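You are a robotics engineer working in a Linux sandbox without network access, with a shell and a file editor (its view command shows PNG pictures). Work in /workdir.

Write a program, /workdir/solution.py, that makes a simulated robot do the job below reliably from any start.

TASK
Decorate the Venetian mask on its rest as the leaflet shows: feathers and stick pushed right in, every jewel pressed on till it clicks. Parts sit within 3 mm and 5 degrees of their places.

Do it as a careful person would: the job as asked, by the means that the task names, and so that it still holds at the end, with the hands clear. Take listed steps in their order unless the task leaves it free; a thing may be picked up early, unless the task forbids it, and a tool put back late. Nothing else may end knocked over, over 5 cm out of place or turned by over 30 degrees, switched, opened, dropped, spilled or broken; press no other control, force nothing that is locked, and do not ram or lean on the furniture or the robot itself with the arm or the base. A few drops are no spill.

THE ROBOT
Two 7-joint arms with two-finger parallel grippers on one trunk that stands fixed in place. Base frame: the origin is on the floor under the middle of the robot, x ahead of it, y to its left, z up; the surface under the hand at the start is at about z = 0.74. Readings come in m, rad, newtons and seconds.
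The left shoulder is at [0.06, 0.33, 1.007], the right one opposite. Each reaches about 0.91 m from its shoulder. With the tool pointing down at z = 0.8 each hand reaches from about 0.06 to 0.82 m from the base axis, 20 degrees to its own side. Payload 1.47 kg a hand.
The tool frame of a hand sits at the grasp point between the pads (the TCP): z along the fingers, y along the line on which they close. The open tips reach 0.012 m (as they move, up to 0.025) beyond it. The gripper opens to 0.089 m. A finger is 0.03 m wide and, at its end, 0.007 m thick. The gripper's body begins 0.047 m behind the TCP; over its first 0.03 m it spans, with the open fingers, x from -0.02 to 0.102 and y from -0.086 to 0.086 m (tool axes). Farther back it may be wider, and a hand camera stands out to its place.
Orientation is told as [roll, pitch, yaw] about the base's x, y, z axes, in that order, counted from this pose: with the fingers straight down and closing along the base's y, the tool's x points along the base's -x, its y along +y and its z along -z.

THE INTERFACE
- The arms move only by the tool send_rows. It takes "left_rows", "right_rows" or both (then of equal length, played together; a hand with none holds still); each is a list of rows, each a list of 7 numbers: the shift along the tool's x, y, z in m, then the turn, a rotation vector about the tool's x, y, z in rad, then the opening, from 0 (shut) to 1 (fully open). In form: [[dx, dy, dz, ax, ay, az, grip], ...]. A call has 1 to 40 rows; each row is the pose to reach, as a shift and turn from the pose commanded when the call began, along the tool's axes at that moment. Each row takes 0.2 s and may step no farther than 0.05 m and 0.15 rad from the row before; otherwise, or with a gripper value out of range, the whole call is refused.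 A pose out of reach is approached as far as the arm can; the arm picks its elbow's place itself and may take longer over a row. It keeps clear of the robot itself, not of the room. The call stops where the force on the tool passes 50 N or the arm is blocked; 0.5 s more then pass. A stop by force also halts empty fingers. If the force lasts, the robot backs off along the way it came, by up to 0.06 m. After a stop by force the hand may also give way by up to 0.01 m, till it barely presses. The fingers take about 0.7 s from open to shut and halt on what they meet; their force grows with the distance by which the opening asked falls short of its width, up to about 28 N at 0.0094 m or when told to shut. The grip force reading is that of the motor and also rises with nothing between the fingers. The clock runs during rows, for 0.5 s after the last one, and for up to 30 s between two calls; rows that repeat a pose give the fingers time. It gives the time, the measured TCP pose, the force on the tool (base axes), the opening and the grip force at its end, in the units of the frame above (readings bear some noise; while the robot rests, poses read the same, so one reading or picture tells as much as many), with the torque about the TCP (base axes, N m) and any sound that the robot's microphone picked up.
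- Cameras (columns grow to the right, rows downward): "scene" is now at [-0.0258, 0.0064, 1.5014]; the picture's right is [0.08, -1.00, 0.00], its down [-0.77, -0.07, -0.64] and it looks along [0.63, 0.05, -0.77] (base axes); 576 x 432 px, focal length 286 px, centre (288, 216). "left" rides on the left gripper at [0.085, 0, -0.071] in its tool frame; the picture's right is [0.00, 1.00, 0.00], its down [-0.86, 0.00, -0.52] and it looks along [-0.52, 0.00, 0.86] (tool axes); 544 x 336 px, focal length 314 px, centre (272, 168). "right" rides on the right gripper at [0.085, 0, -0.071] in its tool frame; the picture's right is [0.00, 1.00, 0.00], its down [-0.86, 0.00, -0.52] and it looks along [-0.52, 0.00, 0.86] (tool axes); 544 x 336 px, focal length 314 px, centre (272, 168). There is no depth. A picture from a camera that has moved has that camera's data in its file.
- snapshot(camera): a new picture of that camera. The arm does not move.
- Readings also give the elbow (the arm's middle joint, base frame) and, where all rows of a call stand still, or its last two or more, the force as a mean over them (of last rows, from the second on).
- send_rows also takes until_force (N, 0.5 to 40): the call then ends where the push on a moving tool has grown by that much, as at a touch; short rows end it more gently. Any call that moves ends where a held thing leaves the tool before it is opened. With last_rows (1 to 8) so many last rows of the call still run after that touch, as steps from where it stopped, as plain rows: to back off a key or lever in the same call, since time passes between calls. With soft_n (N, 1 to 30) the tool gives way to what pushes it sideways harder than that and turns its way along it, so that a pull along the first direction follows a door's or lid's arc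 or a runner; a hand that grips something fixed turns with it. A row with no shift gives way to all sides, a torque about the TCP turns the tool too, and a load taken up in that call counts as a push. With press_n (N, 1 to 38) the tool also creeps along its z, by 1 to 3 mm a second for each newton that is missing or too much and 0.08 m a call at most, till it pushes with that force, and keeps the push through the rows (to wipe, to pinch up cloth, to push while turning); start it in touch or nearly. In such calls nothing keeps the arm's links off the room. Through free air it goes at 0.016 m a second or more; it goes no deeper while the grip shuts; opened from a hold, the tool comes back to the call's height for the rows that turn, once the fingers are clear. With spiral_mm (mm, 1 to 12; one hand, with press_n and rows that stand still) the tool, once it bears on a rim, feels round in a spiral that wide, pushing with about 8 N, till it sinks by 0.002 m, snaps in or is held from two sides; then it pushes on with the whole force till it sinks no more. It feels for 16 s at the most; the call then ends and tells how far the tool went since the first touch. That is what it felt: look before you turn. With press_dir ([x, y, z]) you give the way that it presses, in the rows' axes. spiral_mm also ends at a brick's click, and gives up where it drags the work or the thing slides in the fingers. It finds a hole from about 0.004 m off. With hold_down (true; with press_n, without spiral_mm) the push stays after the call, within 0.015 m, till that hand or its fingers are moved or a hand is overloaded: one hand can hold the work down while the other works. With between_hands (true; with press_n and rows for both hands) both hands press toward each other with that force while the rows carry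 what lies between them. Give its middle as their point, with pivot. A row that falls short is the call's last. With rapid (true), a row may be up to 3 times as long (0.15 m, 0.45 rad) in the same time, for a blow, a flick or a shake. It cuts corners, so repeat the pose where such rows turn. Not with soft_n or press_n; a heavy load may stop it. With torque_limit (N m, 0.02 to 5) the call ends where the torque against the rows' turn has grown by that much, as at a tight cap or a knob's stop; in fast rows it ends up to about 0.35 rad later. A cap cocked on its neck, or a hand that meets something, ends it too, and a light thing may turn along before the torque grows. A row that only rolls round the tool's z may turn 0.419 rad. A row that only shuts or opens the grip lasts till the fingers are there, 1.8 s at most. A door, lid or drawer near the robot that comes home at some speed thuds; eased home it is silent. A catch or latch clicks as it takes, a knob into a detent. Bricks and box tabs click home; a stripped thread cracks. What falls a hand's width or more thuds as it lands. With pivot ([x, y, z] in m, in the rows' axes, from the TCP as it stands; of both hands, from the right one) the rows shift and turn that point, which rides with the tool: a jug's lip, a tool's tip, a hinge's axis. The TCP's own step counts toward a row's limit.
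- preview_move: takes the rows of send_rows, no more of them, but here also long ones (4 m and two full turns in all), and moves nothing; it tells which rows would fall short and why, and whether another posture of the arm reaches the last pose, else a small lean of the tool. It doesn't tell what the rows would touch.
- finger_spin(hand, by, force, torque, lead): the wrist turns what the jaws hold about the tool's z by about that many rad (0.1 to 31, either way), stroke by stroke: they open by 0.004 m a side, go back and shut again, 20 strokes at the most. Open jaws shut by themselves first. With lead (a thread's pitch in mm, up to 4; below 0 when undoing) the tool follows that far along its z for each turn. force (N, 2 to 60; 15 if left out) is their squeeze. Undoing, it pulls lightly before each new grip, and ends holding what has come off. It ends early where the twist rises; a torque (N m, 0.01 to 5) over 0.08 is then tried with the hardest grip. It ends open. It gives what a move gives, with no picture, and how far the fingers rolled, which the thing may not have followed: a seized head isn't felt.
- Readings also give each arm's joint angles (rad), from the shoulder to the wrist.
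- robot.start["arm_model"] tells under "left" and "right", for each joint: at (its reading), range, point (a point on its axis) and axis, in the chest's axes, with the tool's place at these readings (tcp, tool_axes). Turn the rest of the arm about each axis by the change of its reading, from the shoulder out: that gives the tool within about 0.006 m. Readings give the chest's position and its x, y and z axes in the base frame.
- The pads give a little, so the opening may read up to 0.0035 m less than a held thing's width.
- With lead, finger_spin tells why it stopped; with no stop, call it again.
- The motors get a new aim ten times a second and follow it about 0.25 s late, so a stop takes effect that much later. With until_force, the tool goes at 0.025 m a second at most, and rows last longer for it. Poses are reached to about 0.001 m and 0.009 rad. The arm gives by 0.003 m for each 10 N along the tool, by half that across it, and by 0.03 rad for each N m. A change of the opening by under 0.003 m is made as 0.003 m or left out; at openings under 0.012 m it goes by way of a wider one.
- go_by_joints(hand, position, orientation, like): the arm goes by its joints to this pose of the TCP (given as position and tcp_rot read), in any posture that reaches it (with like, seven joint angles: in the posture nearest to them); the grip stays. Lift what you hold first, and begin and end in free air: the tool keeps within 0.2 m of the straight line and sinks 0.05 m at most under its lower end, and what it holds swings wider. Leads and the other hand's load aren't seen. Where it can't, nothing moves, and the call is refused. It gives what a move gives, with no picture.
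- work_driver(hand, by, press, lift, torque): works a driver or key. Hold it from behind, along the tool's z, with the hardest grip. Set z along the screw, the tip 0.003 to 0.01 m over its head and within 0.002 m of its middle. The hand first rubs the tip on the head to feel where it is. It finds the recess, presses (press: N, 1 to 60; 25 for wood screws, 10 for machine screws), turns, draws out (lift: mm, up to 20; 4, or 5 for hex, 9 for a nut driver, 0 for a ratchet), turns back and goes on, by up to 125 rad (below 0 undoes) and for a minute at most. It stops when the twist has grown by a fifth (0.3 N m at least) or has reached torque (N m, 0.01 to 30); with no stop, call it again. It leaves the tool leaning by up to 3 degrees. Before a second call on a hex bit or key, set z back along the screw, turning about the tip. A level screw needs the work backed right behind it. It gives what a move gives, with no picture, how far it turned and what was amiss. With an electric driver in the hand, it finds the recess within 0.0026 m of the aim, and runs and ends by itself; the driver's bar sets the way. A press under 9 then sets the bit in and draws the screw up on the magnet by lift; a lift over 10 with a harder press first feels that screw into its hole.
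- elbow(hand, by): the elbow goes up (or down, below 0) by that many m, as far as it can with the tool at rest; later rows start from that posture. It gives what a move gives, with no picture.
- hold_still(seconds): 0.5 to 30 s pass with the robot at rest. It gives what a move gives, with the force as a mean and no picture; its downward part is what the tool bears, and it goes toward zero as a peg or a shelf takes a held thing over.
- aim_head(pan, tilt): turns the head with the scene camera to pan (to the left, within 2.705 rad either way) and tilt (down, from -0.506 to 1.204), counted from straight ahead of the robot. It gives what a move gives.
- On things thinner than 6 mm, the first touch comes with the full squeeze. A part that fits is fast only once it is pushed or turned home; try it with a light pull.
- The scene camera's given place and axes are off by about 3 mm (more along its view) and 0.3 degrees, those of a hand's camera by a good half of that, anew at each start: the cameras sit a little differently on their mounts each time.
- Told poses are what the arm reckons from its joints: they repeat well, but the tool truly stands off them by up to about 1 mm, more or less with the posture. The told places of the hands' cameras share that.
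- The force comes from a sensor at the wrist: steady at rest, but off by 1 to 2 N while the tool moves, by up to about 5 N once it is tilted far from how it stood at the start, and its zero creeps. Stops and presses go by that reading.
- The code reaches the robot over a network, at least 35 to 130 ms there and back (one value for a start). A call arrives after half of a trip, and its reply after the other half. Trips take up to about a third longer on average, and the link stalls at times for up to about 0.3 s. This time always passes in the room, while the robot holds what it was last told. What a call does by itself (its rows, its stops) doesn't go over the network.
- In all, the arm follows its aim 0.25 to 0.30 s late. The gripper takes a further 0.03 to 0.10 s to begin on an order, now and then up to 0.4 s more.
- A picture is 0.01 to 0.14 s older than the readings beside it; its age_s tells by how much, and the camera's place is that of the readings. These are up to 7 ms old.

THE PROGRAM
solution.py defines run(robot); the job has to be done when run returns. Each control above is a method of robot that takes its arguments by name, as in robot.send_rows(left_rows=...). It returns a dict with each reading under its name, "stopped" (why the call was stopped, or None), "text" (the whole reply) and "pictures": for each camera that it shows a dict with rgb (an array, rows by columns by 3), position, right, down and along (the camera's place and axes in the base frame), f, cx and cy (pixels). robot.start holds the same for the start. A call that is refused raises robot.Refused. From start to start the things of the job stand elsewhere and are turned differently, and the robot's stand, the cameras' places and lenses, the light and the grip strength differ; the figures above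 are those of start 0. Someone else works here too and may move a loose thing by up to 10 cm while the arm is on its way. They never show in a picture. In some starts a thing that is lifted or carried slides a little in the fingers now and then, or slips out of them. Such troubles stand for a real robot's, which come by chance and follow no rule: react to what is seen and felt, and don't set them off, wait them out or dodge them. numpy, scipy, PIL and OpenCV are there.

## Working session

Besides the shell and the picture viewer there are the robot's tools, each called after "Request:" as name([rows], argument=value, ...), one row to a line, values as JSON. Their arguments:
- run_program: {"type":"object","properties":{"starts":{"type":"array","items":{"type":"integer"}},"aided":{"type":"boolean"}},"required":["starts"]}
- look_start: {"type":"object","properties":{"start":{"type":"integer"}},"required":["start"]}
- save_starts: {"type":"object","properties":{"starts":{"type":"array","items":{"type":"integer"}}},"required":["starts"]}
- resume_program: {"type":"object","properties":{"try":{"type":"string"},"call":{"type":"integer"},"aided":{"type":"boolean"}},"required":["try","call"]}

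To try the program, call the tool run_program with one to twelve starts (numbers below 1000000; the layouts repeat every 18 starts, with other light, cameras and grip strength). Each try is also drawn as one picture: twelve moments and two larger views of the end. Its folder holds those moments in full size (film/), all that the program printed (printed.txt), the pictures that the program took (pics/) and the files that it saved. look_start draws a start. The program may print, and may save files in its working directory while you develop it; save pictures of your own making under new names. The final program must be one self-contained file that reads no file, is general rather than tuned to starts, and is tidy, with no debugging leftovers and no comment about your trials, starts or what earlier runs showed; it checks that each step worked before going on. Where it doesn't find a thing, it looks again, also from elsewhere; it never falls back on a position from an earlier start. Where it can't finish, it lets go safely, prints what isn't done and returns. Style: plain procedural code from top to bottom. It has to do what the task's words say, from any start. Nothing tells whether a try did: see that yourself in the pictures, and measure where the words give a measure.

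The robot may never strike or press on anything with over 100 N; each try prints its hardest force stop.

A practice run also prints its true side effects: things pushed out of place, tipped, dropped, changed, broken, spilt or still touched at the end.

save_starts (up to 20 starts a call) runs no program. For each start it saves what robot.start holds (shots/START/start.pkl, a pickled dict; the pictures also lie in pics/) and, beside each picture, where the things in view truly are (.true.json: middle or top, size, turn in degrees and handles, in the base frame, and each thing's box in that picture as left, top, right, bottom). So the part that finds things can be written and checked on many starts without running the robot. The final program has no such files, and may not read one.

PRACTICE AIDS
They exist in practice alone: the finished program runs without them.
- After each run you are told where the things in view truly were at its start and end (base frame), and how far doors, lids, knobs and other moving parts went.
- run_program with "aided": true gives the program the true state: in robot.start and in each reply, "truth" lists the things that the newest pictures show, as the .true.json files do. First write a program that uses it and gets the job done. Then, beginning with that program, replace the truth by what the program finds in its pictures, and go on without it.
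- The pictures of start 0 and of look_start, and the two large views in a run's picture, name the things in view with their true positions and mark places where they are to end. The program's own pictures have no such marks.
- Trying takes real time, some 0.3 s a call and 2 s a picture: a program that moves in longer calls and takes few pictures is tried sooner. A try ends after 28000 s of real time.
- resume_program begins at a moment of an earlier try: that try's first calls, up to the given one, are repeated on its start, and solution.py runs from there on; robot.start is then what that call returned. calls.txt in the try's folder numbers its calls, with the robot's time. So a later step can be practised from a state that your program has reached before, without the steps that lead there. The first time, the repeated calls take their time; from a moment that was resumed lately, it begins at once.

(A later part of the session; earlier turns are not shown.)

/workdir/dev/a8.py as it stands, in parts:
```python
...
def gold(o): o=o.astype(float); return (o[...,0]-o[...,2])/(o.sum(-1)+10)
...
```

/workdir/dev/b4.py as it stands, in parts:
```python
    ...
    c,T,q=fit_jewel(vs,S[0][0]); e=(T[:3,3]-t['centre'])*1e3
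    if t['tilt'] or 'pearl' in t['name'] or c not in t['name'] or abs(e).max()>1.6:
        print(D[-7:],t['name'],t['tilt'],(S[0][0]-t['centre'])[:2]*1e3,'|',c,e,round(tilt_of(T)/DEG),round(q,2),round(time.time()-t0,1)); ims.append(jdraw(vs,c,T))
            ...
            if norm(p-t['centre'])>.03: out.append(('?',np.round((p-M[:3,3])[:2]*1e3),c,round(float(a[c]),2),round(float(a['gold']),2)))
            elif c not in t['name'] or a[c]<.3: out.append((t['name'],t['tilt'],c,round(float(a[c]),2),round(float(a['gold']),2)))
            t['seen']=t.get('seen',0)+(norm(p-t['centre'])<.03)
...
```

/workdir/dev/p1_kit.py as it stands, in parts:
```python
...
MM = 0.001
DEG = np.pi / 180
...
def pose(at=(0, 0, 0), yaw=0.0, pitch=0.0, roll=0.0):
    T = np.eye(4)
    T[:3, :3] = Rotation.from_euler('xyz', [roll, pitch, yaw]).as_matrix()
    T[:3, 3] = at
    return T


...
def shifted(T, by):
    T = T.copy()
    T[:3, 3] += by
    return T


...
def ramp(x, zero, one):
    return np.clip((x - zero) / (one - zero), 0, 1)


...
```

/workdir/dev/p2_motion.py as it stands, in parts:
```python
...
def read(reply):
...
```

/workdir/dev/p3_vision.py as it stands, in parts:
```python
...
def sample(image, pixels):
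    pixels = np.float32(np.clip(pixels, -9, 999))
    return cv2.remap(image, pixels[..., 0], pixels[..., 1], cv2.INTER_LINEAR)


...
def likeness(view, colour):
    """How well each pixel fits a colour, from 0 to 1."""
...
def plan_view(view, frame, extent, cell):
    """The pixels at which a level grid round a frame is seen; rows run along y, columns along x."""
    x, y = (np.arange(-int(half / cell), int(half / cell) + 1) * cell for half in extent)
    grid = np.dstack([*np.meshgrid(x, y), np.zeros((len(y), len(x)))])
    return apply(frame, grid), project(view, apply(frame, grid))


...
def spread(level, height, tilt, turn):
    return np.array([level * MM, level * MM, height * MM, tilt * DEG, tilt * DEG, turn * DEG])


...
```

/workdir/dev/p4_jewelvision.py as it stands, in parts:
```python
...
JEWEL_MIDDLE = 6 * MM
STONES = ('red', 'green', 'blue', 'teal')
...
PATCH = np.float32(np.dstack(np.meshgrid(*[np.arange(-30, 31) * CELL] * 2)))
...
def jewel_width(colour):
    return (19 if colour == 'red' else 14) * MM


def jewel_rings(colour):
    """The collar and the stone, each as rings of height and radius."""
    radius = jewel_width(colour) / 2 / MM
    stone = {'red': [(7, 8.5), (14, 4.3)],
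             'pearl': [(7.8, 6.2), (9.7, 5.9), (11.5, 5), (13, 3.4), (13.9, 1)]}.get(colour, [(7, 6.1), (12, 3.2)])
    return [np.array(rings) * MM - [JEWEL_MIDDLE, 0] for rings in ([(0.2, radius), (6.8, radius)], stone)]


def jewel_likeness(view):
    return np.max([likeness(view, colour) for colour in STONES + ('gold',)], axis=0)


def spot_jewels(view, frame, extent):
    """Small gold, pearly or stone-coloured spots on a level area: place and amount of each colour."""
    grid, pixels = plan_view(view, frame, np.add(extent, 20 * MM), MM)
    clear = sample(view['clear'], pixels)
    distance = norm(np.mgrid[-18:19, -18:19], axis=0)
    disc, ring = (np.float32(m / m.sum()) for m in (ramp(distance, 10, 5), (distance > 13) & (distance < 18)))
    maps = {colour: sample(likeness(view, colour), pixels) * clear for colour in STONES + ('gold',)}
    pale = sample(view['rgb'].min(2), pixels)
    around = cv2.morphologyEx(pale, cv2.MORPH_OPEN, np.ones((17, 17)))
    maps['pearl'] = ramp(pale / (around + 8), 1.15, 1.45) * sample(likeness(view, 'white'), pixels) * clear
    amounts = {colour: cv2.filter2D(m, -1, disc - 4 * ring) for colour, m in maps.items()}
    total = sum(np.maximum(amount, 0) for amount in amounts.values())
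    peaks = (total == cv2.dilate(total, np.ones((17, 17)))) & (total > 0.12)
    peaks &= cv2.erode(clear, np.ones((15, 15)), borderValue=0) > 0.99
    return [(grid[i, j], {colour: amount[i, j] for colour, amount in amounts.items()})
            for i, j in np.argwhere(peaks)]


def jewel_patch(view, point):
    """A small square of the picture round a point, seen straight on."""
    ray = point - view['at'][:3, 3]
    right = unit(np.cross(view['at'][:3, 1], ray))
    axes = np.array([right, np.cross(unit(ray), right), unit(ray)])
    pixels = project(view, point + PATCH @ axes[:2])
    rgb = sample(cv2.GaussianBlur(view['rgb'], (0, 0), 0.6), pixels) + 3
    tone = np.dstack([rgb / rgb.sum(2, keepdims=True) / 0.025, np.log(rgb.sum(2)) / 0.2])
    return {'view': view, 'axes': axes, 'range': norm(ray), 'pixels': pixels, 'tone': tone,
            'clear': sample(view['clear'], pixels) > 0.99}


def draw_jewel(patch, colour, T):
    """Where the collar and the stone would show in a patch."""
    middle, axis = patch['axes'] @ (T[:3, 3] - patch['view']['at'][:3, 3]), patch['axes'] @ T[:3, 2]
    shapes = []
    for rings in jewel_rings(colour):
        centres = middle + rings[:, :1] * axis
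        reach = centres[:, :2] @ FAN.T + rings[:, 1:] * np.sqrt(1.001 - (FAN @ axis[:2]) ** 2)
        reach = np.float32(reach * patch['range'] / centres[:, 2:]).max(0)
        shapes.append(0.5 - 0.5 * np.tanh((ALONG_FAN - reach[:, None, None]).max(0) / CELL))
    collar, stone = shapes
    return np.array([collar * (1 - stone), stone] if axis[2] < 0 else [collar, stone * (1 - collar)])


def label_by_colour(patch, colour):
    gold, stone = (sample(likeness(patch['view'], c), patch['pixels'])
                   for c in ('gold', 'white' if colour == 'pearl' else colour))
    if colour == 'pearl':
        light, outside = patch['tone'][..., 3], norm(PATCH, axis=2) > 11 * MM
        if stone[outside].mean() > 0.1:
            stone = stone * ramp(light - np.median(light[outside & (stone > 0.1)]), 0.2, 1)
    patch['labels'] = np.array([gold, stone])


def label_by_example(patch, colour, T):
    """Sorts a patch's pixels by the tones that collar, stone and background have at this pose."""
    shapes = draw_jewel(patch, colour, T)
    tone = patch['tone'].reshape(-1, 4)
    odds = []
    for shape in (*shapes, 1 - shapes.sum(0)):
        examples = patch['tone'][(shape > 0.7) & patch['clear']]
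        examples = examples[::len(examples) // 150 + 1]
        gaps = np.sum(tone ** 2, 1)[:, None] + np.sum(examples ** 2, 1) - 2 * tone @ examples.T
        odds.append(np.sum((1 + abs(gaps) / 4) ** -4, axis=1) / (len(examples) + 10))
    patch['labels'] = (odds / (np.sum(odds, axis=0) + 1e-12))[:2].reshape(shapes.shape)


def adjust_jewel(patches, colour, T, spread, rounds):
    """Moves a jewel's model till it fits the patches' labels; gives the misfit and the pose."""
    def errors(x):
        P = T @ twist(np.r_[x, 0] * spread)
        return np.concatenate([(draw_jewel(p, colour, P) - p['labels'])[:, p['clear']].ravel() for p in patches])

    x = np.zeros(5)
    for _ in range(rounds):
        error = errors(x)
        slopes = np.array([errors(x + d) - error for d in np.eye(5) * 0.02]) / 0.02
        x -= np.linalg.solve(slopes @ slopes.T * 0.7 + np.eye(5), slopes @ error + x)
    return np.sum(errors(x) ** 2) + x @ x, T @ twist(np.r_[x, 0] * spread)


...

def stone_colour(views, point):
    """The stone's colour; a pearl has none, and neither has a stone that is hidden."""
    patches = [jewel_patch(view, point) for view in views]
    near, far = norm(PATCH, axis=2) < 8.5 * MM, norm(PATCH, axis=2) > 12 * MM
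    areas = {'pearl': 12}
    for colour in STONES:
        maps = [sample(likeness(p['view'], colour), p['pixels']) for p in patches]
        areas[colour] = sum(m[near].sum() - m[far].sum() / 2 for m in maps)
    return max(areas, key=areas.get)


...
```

View /workdir/pics/a.png

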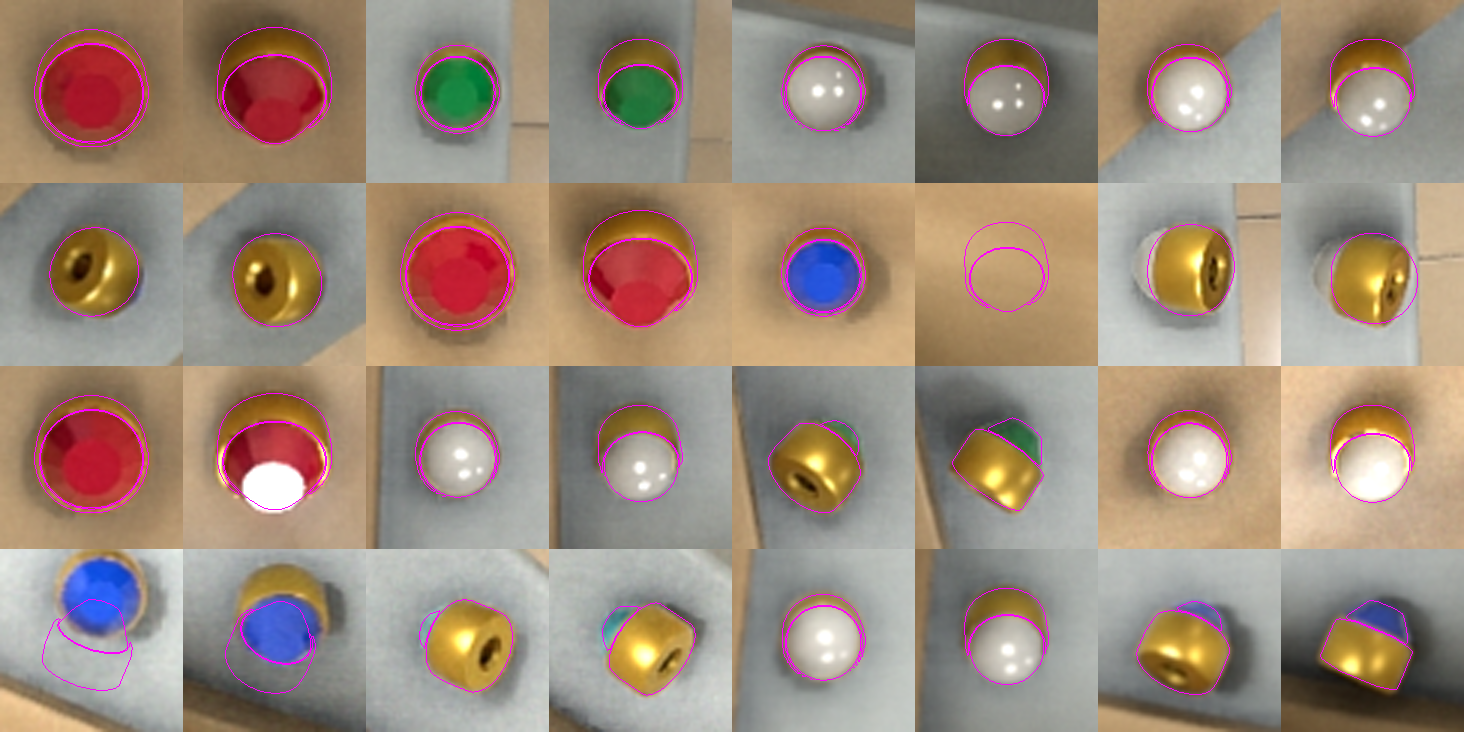

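```bash
cd /workdir
python3 - <<'E'
s=open('dev/p4_jewelvision.py').read()
a=s.index("def jewel_rings"); b=s.index("def jewel_patch")
s=s[:a]+'''def jewel_rings(colour):
    """The collar, the stone and the hole, each as rings of height and radius."""
    radius = jewel_width(colour) / 2 / MM
    stones = {'red': [(7, 8.5), (13.5, 4.3)],
              'pearl': [(7.8, 6.2), (9.7, 5.9), (11.5, 5), (13, 3.4), (13.9, 1)]}
    solids = [(0.2, radius), (6.8, radius)], stones.get(colour, [(7, 6.1), (12, 3.2)]), [(0.6, 2.1)]
    return [np.array(rings) * MM - [JEWEL_MIDDLE, 0] for rings in solids]


def spot_jewels(view, frame, extent):
    """Small gold, pearly or stone-coloured spots on a level area: place and amount of each colour."""
    grid, pixels = plan_view(view, frame, np.add(extent, 20 * MM), MM)
    clear = sample(view['clear'], pixels)
    distance = norm(np.mgrid[-18:19, -18:19], axis=0)
    disc, ring = ramp(distance, 10, 5), (distance > 13) & (distance < 18)
    kernel = np.float32(disc / disc.sum() - 2.5 * ring / ring.sum())
    maps = {colour: sample(likeness(view, colour), pixels) for colour in STONES + ('gold',)}
    pale = sample(view['rgb'].min(2), pixels)
    bars = np.ones((1, 21), np.uint8), np.ones((21, 1), np.uint8)
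    around = np.max([cv2.morphologyEx(pale, cv2.MORPH_OPEN, bar) for bar in bars], axis=0)
    by_gold = ramp(cv2.blur(maps['gold'], (21, 21)), 0, 0.02)
    maps['pearl'] = ramp(pale / (around + 8), 1.1, 1.4) * sample(likeness(view, 'white'), pixels) * by_gold
    amounts = {colour: cv2.filter2D(m * clear, -1, kernel) for colour, m in maps.items()}
    total = sum(np.maximum(amount, 0) for amount in amounts.values())
    peaks = (total == cv2.dilate(total, np.ones((21, 21)))) & (total > 0.1)
    peaks &= cv2.erode(clear, np.ones((15, 15)), borderValue=0) > 0.99
    return [(grid[i, j], {colour: amount[i, j] for colour, amount in amounts.items()})
            for i, j in np.argwhere(peaks)]


'''+s[b:]
s=s.replace('''    collar, stone = shapes
    return np.array([collar * (1 - stone), stone] if axis[2] < 0 else [collar, stone * (1 - collar)])
''','''    collar, stone, hole = shapes
    if axis[2] < 0:
        return np.array([collar * (1 - stone), stone, 0 * hole])
    return np.array([collar, stone * (1 - collar), hole * ramp(axis[2], 0, 0.5)])
''')
s=s.replace('''    if colour == 'pearl':
        light, outside = patch['tone'][..., 3], norm(PATCH, axis=2) > 11 * MM
        if stone[outside].mean() > 0.1:
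            stone = stone * ramp(light - np.median(light[outside & (stone > 0.1)]), 0.2, 1)
    patch['labels'] = np.array([gold, stone])
''','''    light, outside = patch['tone'][..., 3], norm(PATCH, axis=2) > 11 * MM
    if colour == 'pearl' and stone[outside].mean() > 0.1:
        stone = stone * ramp(light - np.percentile(light[outside & (stone > 0.1)], 80), 0.2, 1)
    hole = ramp(light - np.sum(light * gold) / (gold.sum() + 1), -2.5, -4.5) * ramp(cv2.blur(gold, (13, 13)), 0.4, 0.6)
    patch['labels'] = np.array([np.maximum(gold, hole), stone, hole])
''')
s=s.replace("    shapes = draw_jewel(patch, colour, T)\n    tone","    shapes = draw_jewel(patch, colour, T)[:2]\n    tone")
s=s.replace("    patch['labels'] = (odds /","    patch['labels'][:2] = (odds /")
a=s.index("def adjust_jewel"); b=s.index("def stone_colour")
s=s[:a]+'''def adjust_jewel(patches, colour, T, play, rounds):
    """Moves a jewel's model till it fits the patches' labels; play tells by how much it may move
    level, move in height, tip and turn. Gives the misfit and the pose."""
    def place(x):
        x = x * np.delete(spread(*play), 3)
        return pose(T[:3, 3] + x[:3], x[4]) @ shifted(T, -T[:3, 3]) @ pose(pitch=x[3])

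    def errors(x):
        return np.concatenate([(draw_jewel(p, colour, place(x)) - p['labels'])[:, p['clear']].ravel()
                               for p in patches]) / 3

    x = np.zeros(5)
    for _ in range(rounds):
        error = errors(x)
        slopes = np.array([errors(x + d) - error for d in np.eye(5) * 0.02]) / 0.02
        x -= np.linalg.solve(slopes @ slopes.T * 0.7 + np.eye(5), slopes @ error + x)
    return np.sum(errors(x) ** 2) + x @ x, place(x)


def labelled_patches(views, colour, point):
    patches = [jewel_patch(view, point) for view in views]
    for patch in patches:
        label_by_colour(patch, colour)
    return patches


def refine_jewel(views, colour, T, play):
    """Gives a jewel's pose, and the share of it that has its colours in the poorest view."""
    patches = labelled_patches(views, colour, T[:3, 3])
    colours = [patch['labels'][:2].copy() for patch in patches]
    P = adjust_jewel(patches, colour, T, play, 5)[1]
    for _ in range(2):
        for patch in patches:
            label_by_example(patch, colour, P)
        P = adjust_jewel(patches, colour, T, play, 6)[1]
    shapes = [draw_jewel(patch, colour, P)[:2] * patch['clear'] for patch in patches]
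    return P, min(np.sum(shape * seen) / (shape.sum() + 1) for shape, seen in zip(shapes, colours))


'''+s[b:]
a=s.index("    patches = [jewel_patch(view, point) for view in views]\n    for patch in patches:\n        label_by_colour(patch, colour)\n    ways")
s=s[:a]+'''    patches = labelled_patches(views, colour, point)
    ways = [(0, 0, 0), (0, 180, 0)] + [(yaw, 115, 15) for yaw in range(0, 360, 45)]
    fits = [(*adjust_jewel(patches, colour, pose(point, yaw * DEG, tilt * DEG), (5, 5, play, 2 * play), 9), play)
            for yaw, tilt, play in ways]
    _, T, play = min(fits, key=lambda fit: fit[0] * (1.25 if fit[2] else 1))
    return (colour, *refine_jewel(views, colour, T, (3, 3, play, 2 * play)))
'''
open('dev/p4_jewelvision.py','w').write(s)
s=open('dev/b4.py').read()
s=s.replace("abs(e).max()>1.6","abs(e).max()>2.2").replace("elif c not in t['name'] or a[c]<.3","elif c not in t['name'] or a[c]<.15")
open('dev/b4.py','w').write(s)
E
python3 dev/b4.py
```

```text
start24 green jewel 0 [-1.  1.] | green [-0.52  1.6  -2.3 ] 0 0.56 0.6
start24 white pearl stud NO SPOT
start31 white pearl stud 0 [ 1. -1.] | pearl [-0.02  0.19 -1.26] 0 0.23 0.6
start31 blue jewel 128 [2. 1.] | pearl [ 2.23  0.73 -2.1 ] 180 0.65 0.6
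start32 blue jewel 0 [-1.  1.] | blue [ 0.56  1.82 -4.7 ] 0 0.0 0.6
start32 white pearl stud 117 [-3.  1.] | pearl [-2.89  1.01 -3.42] 180 0.54 0.6
_start4 white pearl stud NO SPOT
_start4 green jewel 128 [1. 2.] | green [-0.34  1.05 -1.94] 130 0.58 0.6
_start5 white pearl stud 0 [-1.  0.] | pearl [-0.97  0.09 -0.5 ] 0 0.58 0.6
_start5 teal jewel 128 [-1.  2.] | teal [ 0.19  0.31 -0.95] 127 0.49 0.7
_start7 white pearl stud NO SPOT
_start7 blue jewel 128 [3. 0.] | blue [ 0.62  0.49 -0.76] 129 0.56 0.6
25 [-0.28  0.4   0.28  0.    0.57] [0.55 0.48 0.65 0.   0.03]
start24 9 [('?', array([-217.,  242.]), 'teal', 0.28, 0.15), ('white pearl stud', 0, 'pearl', 0.06, 0.17), ('?', array([-216.,  236.]), 'teal', 0.34, 0.16), ('white pearl stud', 0, 'pearl', 0.15, 0.06)] missed []
start31 10 [('blue jewel', 128, 'blue', 0.0, 0.55), ('white pearl stud', 0, 'pearl', 0.0, 0.28), ('blue jewel', 128, 'blue', 0.0, 0.57), ('white pearl stud', 0, 'pearl', 0.01, 0.26)] missed ['blue jewel']
start32 11 [('white pearl stud', 117, 'teal', 0.0, 0.44), ('white pearl stud', 117, 'pearl', 0.01, 0.27)] missed ['blue jewel']
_start4 10 [('green jewel', 128, 'pearl', 0.0, 0.65), ('teal jewel', 90, 'teal', 0.0, 0.23), ('green jewel', 128, 'green', 0.0, 0.55), ('teal jewel', 90, 'teal', 0.02, 0.24), ('white pearl stud', 0, 'pearl', 0.04, 0.1)] missed []
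_start5 10 [('teal jewel', 128, 'teal', 0.0, 0.35), ('teal jewel', 128, 'teal', 0.12, 0.31)] missed []
_start7 10 [('blue jewel', 0, 'pearl', 0.2, 0.1), ('blue jewel', 128, 'blue', 0.0, 0.57), ('white pearl stud', 0, 'red', 0.0, 0.16), ('blue jewel', 128, 'green', 0.0, 0.56), ('?', array([-145., -250.]), 'pearl', 0.0, 0.73), ('white pearl stud', 0, 'pearl', 0.04, 0.07)] missed []
```

```bash
cd /workdir; ls; ls dev runs
```

```text
dev
pics
runs
shots
solution.py
start0
dev:
a1.py
a10.py
a11.py
a12.py
a2.py
a3.py
a4.py
a5.py
a6.py
a7.py
a8.py
a9.py
b1.py
b2.py
b3.py
b4.py
c0.py
cal0.pkl
cal7.pkl
dbg.py
g1.py
jd.py
jlist.pkl
lib0.py
maskortho.pkl
mont.py
off.py
ov.pkl
p1_kit.py
p2_motion.py
p3_vision.py
p4_jewelvision.py
sym.pkl
t1.py
t2.py
t3.py
t4.py
t5.py
t6.py
t7.py
v0.py

runs:
002_start1
003_start0
004_start0
005_start7
005_start8
006_start8
007_start24
007_start31
007_start32
007_start4
007_start5
007_start7
008_start0
009_start0
010_start0
011_start0
012_start0
013_start0
014_start0
015_start0
```

```bash
cd /workdir/dev; cat p1_kit.py p2_motion.py
```

```text
"""Decorates the Venetian mask in the leaflet's order: stick and feathers, crown and brows,
frills and petal, then the jewels.

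Every part is found by its colour and outline, first in the head camera and then in a hand
camera. The hand cameras are calibrated on the mask itself. Poses are 4 x 4 matrices in metres.
"""
import cv2
import numpy as np
from numpy.linalg import inv, norm
from scipy import ndimage
from scipy.optimize import least_squares
from scipy.spatial.transform import Rotation

MM = 0.001
DEG = np.pi / 180
UP = np.array([0.0, 0.0, 1.0])


class Trouble(Exception):
    """A step did not work out."""


# ---------------------------------------------------------------- geometry

def pose(at=(0, 0, 0), yaw=0.0, pitch=0.0, roll=0.0):
    T = np.eye(4)
    T[:3, :3] = Rotation.from_euler('xyz', [roll, pitch, yaw]).as_matrix()
    T[:3, 3] = at
    return T


def twist(x):
    """The pose for a shift x[:3] and a rotation vector x[3:6]."""
    T = np.eye(4)
    T[:3, :3] = cv2.Rodrigues(np.array(x[3:6], float))[0]
    T[:3, 3] = x[:3]
    return T


def untwist(T):
    return np.r_[T[:3, 3], Rotation.from_matrix(T[:3, :3]).as_rotvec()]


def shifted(T, by):
    T = T.copy()
    T[:3, 3] += by
    return T


def raised(T, by):
    return shifted(T, UP * by)


def apply(T, points):
    return np.asarray(points) @ T[:3, :3].T + T[:3, 3]


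def unit(v):
    return v / (norm(v, axis=-1, keepdims=True) + 1e-12)


def wrap(angle):
    return (angle + np.pi) % (2 * np.pi) - np.pi


def yaw_of(T):
    return np.arctan2(T[1, 0], T[0, 0])


def tilt_of(T):
    return np.arccos(np.clip(T[2, 2], -1, 1))


def ramp(x, zero, one):
    return np.clip((x - zero) / (one - zero), 0, 1)


def outline(text, mirror=False):
    """A polygon from 'x,y' pairs in mm; with mirror, the text gives its left half."""
    points = np.array([pair.split(',') for pair in text.split()], float) * MM
    return np.vstack([points, points[-2:0:-1] * [1, -1]]) if mirror else points


def circle(centre, radius, count=12):
    angle = np.arange(count) * 2 * np.pi / count
    return np.asarray(centre) + radius * np.c_[np.cos(angle), np.sin(angle)]


# ---------------------------------------------------------------- the kit
# The mask's frame lies in the middle of its top face: x toward the feathers, y to the left.

BOARD_Z, TABLE_Z, PLINTH = -26 * MM, -37 * MM, 8 * MM
BOARD = outline('-189,-420 151,-420 151,420 -189,420')
CARD = 4 * MM

RIM = """61.7,0 61,14.1 60.3,18.4 57.4,28.2 53.7,36.8 47.1,47 40.2,54.9 32.4,61.9 30.4,65 29.5,67.3
    29.1,71.2 29,86.3 28.1,91.8 25.4,103 22.8,110.4 19.3,118.2 12.8,130.1 -3.3,122 -9.6,119.1
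    -14.7,117.4 -26.6,114 -33.2,111.3 """
FACE = outline(RIM + """-30.7,106.7 -36.2,103.2 -42,98.6 -48,92.4 -51.6,86 -56.8,74.4 -60,63.1
    -60.3,55.8 -57.3,40.4 -56.2,29.7 -56.3,22.2 -57.6,15.6 -59.5,10.7 -62.4,5 -66.2,0""", True)
MASK = outline(RIM + '-45.2,102.8 -53.7,93.5 -61.2,77.4 -65.6,59 -61.4,23.5 -66.3,8.7 -73.8,0', True)
EYE = outline("""-14.3,89.6 -12.5,73.4 -12.5,67.1 -14.1,53.8 -15.3,48 -18.6,38 -22.7,30.7 -25.9,26.7
    -30.6,22.4 -39.1,17.4 -42,26.6 -43,31.8 -43.1,41.6 -41.4,52.3 -38.1,61.8 -32.5,71.7 -29.3,76.1
    -24.4,81.6""")
CROWN = outline("""101.7,0 96.4,4.5 88.1,10.7 83.3,13.9 80.3,15.2 77.7,16 69.6,16.4 73.1,20.9
    75.2,24.6 78.7,33.9 68.5,36.1 65.3,36.1 58.9,34.8 62.4,40.5 63.7,44.1 65.6,51.8 58.2,53.2
    55.2,53.3 45.9,51.1 50.2,59.1 53.7,69.8 46.7,69 43,68 34.8,64.6 27.5,50.2 23.4,42.8 17.9,33.6
    13.9,28.2 9.6,23.1 0.6,14.2 -7.3,7.7 -17.3,0""", True)
PETAL = outline("""68.2,0 57,10 49.3,16.3 45.9,18.5 41.6,20.4 35.5,22.2 31,23 25.7,23.1 19.3,21.8
    15.8,20.5 9.5,17.2 -2.1,9.6 -13.4,0""", True)
BROW = outline("""37.7,125.8 35,124.4 31.9,122.1 29.2,119.3 24.9,113.7 21.6,122.5 19.4,126.5 14,133.6
    12.4,123 11.7,115.1 11.5,91.9 10.1,74.9 7.3,59.2 3.4,46.8 -0.5,38.3 -7,28.4 -14.2,20.7
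    -19.2,15.8 -27.5,9.4 -40,1.4 -38,0.9 -18.2,0.9 -0.1,14.9 4.3,19.2 12.5,28.1 18.4,36.3 24.8,47.4
    32,62.1 40.8,77.2 35.6,76.4 31.8,74.4 41.5,92.8 43,97.2 45.8,108.7 39.9,106.6 37.6,105.4
    32.1,101 35.2,108.7 36.4,113.7""")
FRILL = outline("""-16.9,131.2 -24,124.4 -26,121.6 -28.2,115.5 -31.3,120 -36,124.4 -44.2,128.1
    -46.2,118.2 -46.4,113.5 -45.7,107.4 -50.8,109.4 -54.9,110.1 -61,109.6 -65.1,108.6 -62.4,98.6
    -58.5,91.2 -64.1,89.7 -66.4,88.3 -72.1,83 -65,74.6 -61.1,71.9 -53.2,68 -44.7,77.9 -37.5,85.8
    -30,92.7 -24.1,97 -11.2,104 -10.7,112.4 -11.1,118 -12.3,121.8""")

# A feather's or the stick's frame lies in the end that goes in, with x along it.
QUILL = outline('1,4 46,4 46,-4 1,-4')
VANE = outline("""46,0 46.5,1.5 50,3.9 56,6.9 64,9.7 74,12.2 85,13.8 96,14.4 106,14.2 116,13.2 126,11.1
    134,8.5 140,5.6 143.5,2.7 144.6,0""", True)
FERRULE = outline('0.5,4.5 25,4.5 25,-4.5 0.5,-4.5')
SHAFT = outline('25,4.5 138,4.5 138,-4.5 25,-4.5')
BALL = circle((145 * MM, 0), 7 * MM)

# The tops of the pegs.
PEGS = {name: np.array(top) * MM for name, top in {
    'upper middle': (46.8, 0, 14), 'lower middle': (18.8, 0, 14),
    'left crown': (36.8, 38, 10), 'right crown': (36.8, -38, 10),
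    'left inner brow': (10.8, 42, 10), 'right inner brow': (10.8, -42, 10),
    'left outer brow': (22.8, 91, 10), 'right outer brow': (22.8, -91, 10),
    'left frill': (-38.2, 98, 10), 'right frill': (-38.2, -98, 10),
    'left short': (-52.2, 82, 6), 'right short': (-52.2, -82, 6)}.items()}

# The middle of each socket's mouth, with x pointing out of it.
SOCKETS = {
    'stick': pose(np.array([-58.0, -104.7, -11.6]) * MM, -147.9 * DEG),
    'purple feather': pose(np.array([58.8, 49.25, -11.1]) * MM, 33.75 * DEG),
    'orange feather': pose(np.array([73.8, 0, -11.1]) * MM, 0),
    'teal feather': pose(np.array([58.8, -49.25, -11.1]) * MM, -33.75 * DEG)}

# Flat parts, drawn where they belong: colour, outline, pegs, layer, and the grip (x, y, heading,
# width). The grips put one pad along an edge and the other on a point opposite its middle.
FLATS = {
    'crown': ('purple', CROWN, ['upper middle', 'lower middle', 'left crown', 'right crown'], 1,
              (57, 49.5, 62, 53.1)),
    'left brow': ('yellow', BROW, ['left inner brow', 'left outer brow'], 1, (28.6, 105, 89.5, 34)),
    'right brow': ('yellow', BROW * [1, -1], ['right inner brow', 'right outer brow'], 1,
                   (28.6, -105, -89.5, 34)),
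    'left frill': ('pink', FRILL, ['left frill', 'left short'], 1, (-51.9, 96.3, 46.5, 36.3)),
    'right frill': ('pink', FRILL * [1, -1], ['right frill', 'right short'], 1,
                    (-51.9, -96.3, -46.5, 36.3)),
    'petal': ('pink', PETAL, ['upper middle', 'lower middle'], 2, (28.3, 0, 0, 46.2))}

# What the cameras look for: layers of (colour, height, thickness, outline, holes).
SHAPES = {'mask': [('white', 0, 0, FACE, [EYE, EYE * [1, -1]])],
          'stick': [('purple', 0, 0, SHAFT, []), ('gold', 3 * MM, 6 * MM, FERRULE, []),
                    ('gold', 0, 0, BALL, [])]}
SHAPES.update({name: [(colour, 0, CARD, edge, [circle(PEGS[peg][:2], 2.4 * MM) for peg in pegs])]
               for name, (colour, edge, pegs, _, _) in FLATS.items()})
SHAPES.update({colour + ' feather': [(colour, 0, 0, VANE, []), ('gold', 4 * MM, 8 * MM, QUILL, [])]
               for colour in ('purple', 'orange', 'teal')})

# The jewel for each peg, in the leaflet's order.
JEWELS = {'lower middle': 'red', 'upper middle': 'pearl', 'right crown': 'green',
          'left crown': 'green', 'right inner brow': 'blue', 'left inner brow': 'blue',
          'right outer brow': 'blue', 'left outer brow': 'blue', 'right frill': 'teal',
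          'left frill': 'teal'}


# ---------------------------------------------------------------- the arms

DOWN = np.diag([-1.0, 1.0, -1.0, 1.0])
SIDE = {'left': 1, 'right': -1}
OTHER = {'left': 'right', 'right': 'left'}
WIDE = 88.8 * MM
MOUNT = pose((0.085, 0, -0.071), 90 * DEG, 0, -0.5434)

state = {}
arms = {'left': {}, 'right': {}}


def tip_length(opening):
    """How far the fingertips, which swing on links, reach beyond the TCP."""
    return np.sqrt(0.055 ** 2 - (0.0355 - (WIDE - opening) / 2) ** 2) - 0.030


def tool(tips, heading, lean=0.0, opening=0.0):
    """The tool's pose with its fingertips at a point. The camera looks along the heading,
    and a lean over 0 tips the wrist that way."""
    return pose(tips, heading, lean) @ DOWN @ pose((0, 0, -tip_length(opening)))


def angles(T):
    return Rotation.from_matrix((T @ DOWN)[:3, :3]).as_euler('xyz')


def from_shoulder(hand, point):
    """Level distance and bearing of a point from that arm's shoulder."""
    dx, dy = point[0] - 0.06, point[1] - 0.33 * SIDE[hand]
    return np.hypot(dx, dy), np.arctan2(dy, dx)


def wrist_room(hand, T):
    """How far the wrist stays from the end of its turn at this pose."""
    return abs(wrap(angles(T)[2] - from_shoulder(hand, T[:3, 3])[1]))


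def read(reply):
    state['reply'] = reply
    for hand, arm in arms.items():
        roll, pitch, yaw = reply[hand + '_tcp_rot']
        arm['at'] = pose(reply[hand + '_position'], yaw, pitch, roll) @ DOWN
        arm['force'] = np.array(reply[hand + '_contact_force'])
        arm['opening'] = reply[hand + '_opening']


def track_aim(hand, asked, stopped):
    """Rows count from the commanded pose, which is not told. It lies close to the measured pose,
    but for the way by which the arm gives under a load."""
    arm = arms[hand]
    load = max(0.0, norm(arm['force']) - 1)
    slack = 0.3 * MM if stopped else 0.6 * MM + 1.2 * MM * load
    gap = np.clip(asked[:3, 3] - arm['at'][:3, 3], -slack, slack)
    turn = untwist(inv(arm['at']) @ asked)[3:]
    turn *= min(0.9, (0.005 + 0.002 * load) / (norm(turn) + 1e-9))
    arm['aim'] = shifted(arm['at'] @ twist(np.r_[0, 0, 0, turn]), gap)


def between(hand, A, B, yaw, step):
    """Poses from A to B, turning the way round that the wrist allows; also the yaw reached."""
    a, b = angles(A), angles(B)
    a[2] = yaw
    b[2] = yaw + wrap(b[2] - yaw)
    way = B[:3, 3] - A[:3, 3]
    middle = from_shoulder(hand, B[:3, 3])[1] + SIDE[hand] * np.pi
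    if abs(b[2] - middle) > np.pi + (0.6 if abs(b[2] - a[2]) < 0.3 else 0.05):
        b[2] = middle + wrap(b[2] - middle)
    count = int(max(norm(way) / step, norm(b - a) / min(0.13, 12 * step))) + 1
    shares = np.arange(1, count + 1) / count
    return [pose(A[:3, 3] + way * s, *(a + (b - a) * s)[::-1]) @ DOWN for s in shares], b[2]


def move(hand, *targets, opening=None, step=35 * MM, rest=0, **options):
    """Moves through the targets; tells whether a touch ended the move."""
    arm = arms[hand]
    if opening is not None:
        arm['grip'] = float(np.clip(opening / WIDE, 0, 1))
    poses, yaw = [], arm['yaw']
    for A, B in zip((arm['aim'],) + targets, targets or (arm['aim'],)):
        more, yaw = between(hand, A, B, yaw, step)
        poses += more
    poses += poses[-1:] * rest
    for first in range(0, len(poses), 40):
        part = poses[first:first + 40]
        rows = [untwist(inv(arm['aim']) @ T).tolist() + [arm['grip']] for T in part]
        reply = state['robot'].send_rows(**{hand + '_rows': rows}, **options)
        read(reply)
        track_aim(hand, part[-1], bool(reply['stopped']) or 'press_n' in options)
        note_yaw(hand)
        if reply['stopped'] and options:
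            return True
        if reply['stopped']:
            raise Trouble(reply['stopped'])
        off = untwist(inv(arm['at']) @ part[-1])
        if not options and (norm(off[:3]) > 10 * MM or norm(off[3:]) > 0.06):
            raise Trouble(f'the {hand} arm fell short')
    return False


def note_yaw(hand):
    """Keeps the tool's yaw unwrapped, going by the last joint."""
    arm = arms[hand]
    last_joint = state['reply'][hand + '_joint angles'][6]
    about = from_shoulder(hand, arm['at'][:3, 3])[1] + SIDE[hand] * (np.pi + last_joint)
    arm['yaw'] = about + wrap(angles(arm['aim'])[2] - about)


def toward(hand, T):
    """The command that takes the measured pose to T."""
    return T @ inv(arms[hand]['at']) @ arms[hand]['aim']


def set_grip(hand, opening):
    move(hand, opening=opening, rest=1)


def travel(hand, T, opening=None, via=()):
    """Goes to a pose by way of a height that clears the mask and all that is on it."""
    def high(P):
        return raised(P, max(0.0, state['safe z'] - P[2, 3]))
    move(hand, high(arms[hand]['aim']), *map(high, via), high(T), T, opening=opening, rest=1)


def park(hand):
    T = tool((0.30, 0.60 * SIDE[hand], 0.96), 110 * DEG * SIDE[hand])
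    if norm(arms[hand]['at'][:3, 3] - T[:3, 3]) > 0.02:
        now = arms[hand]['aim']
        move(hand, raised(now, max(0.0, 0.90 - now[2, 3])), T)


def begin(robot):
    state.clear()
    state.update({'robot': robot, 'safe z': 0.86, 'done': [],
                  'gains': {camera: np.ones(3) for camera in ('scene', 'left', 'right')}})
    read(robot.start)
    for hand, arm in arms.items():
        arm.update(aim=arm['at'], grip=1.0, mount=MOUNT)
        note_yaw(hand)
```

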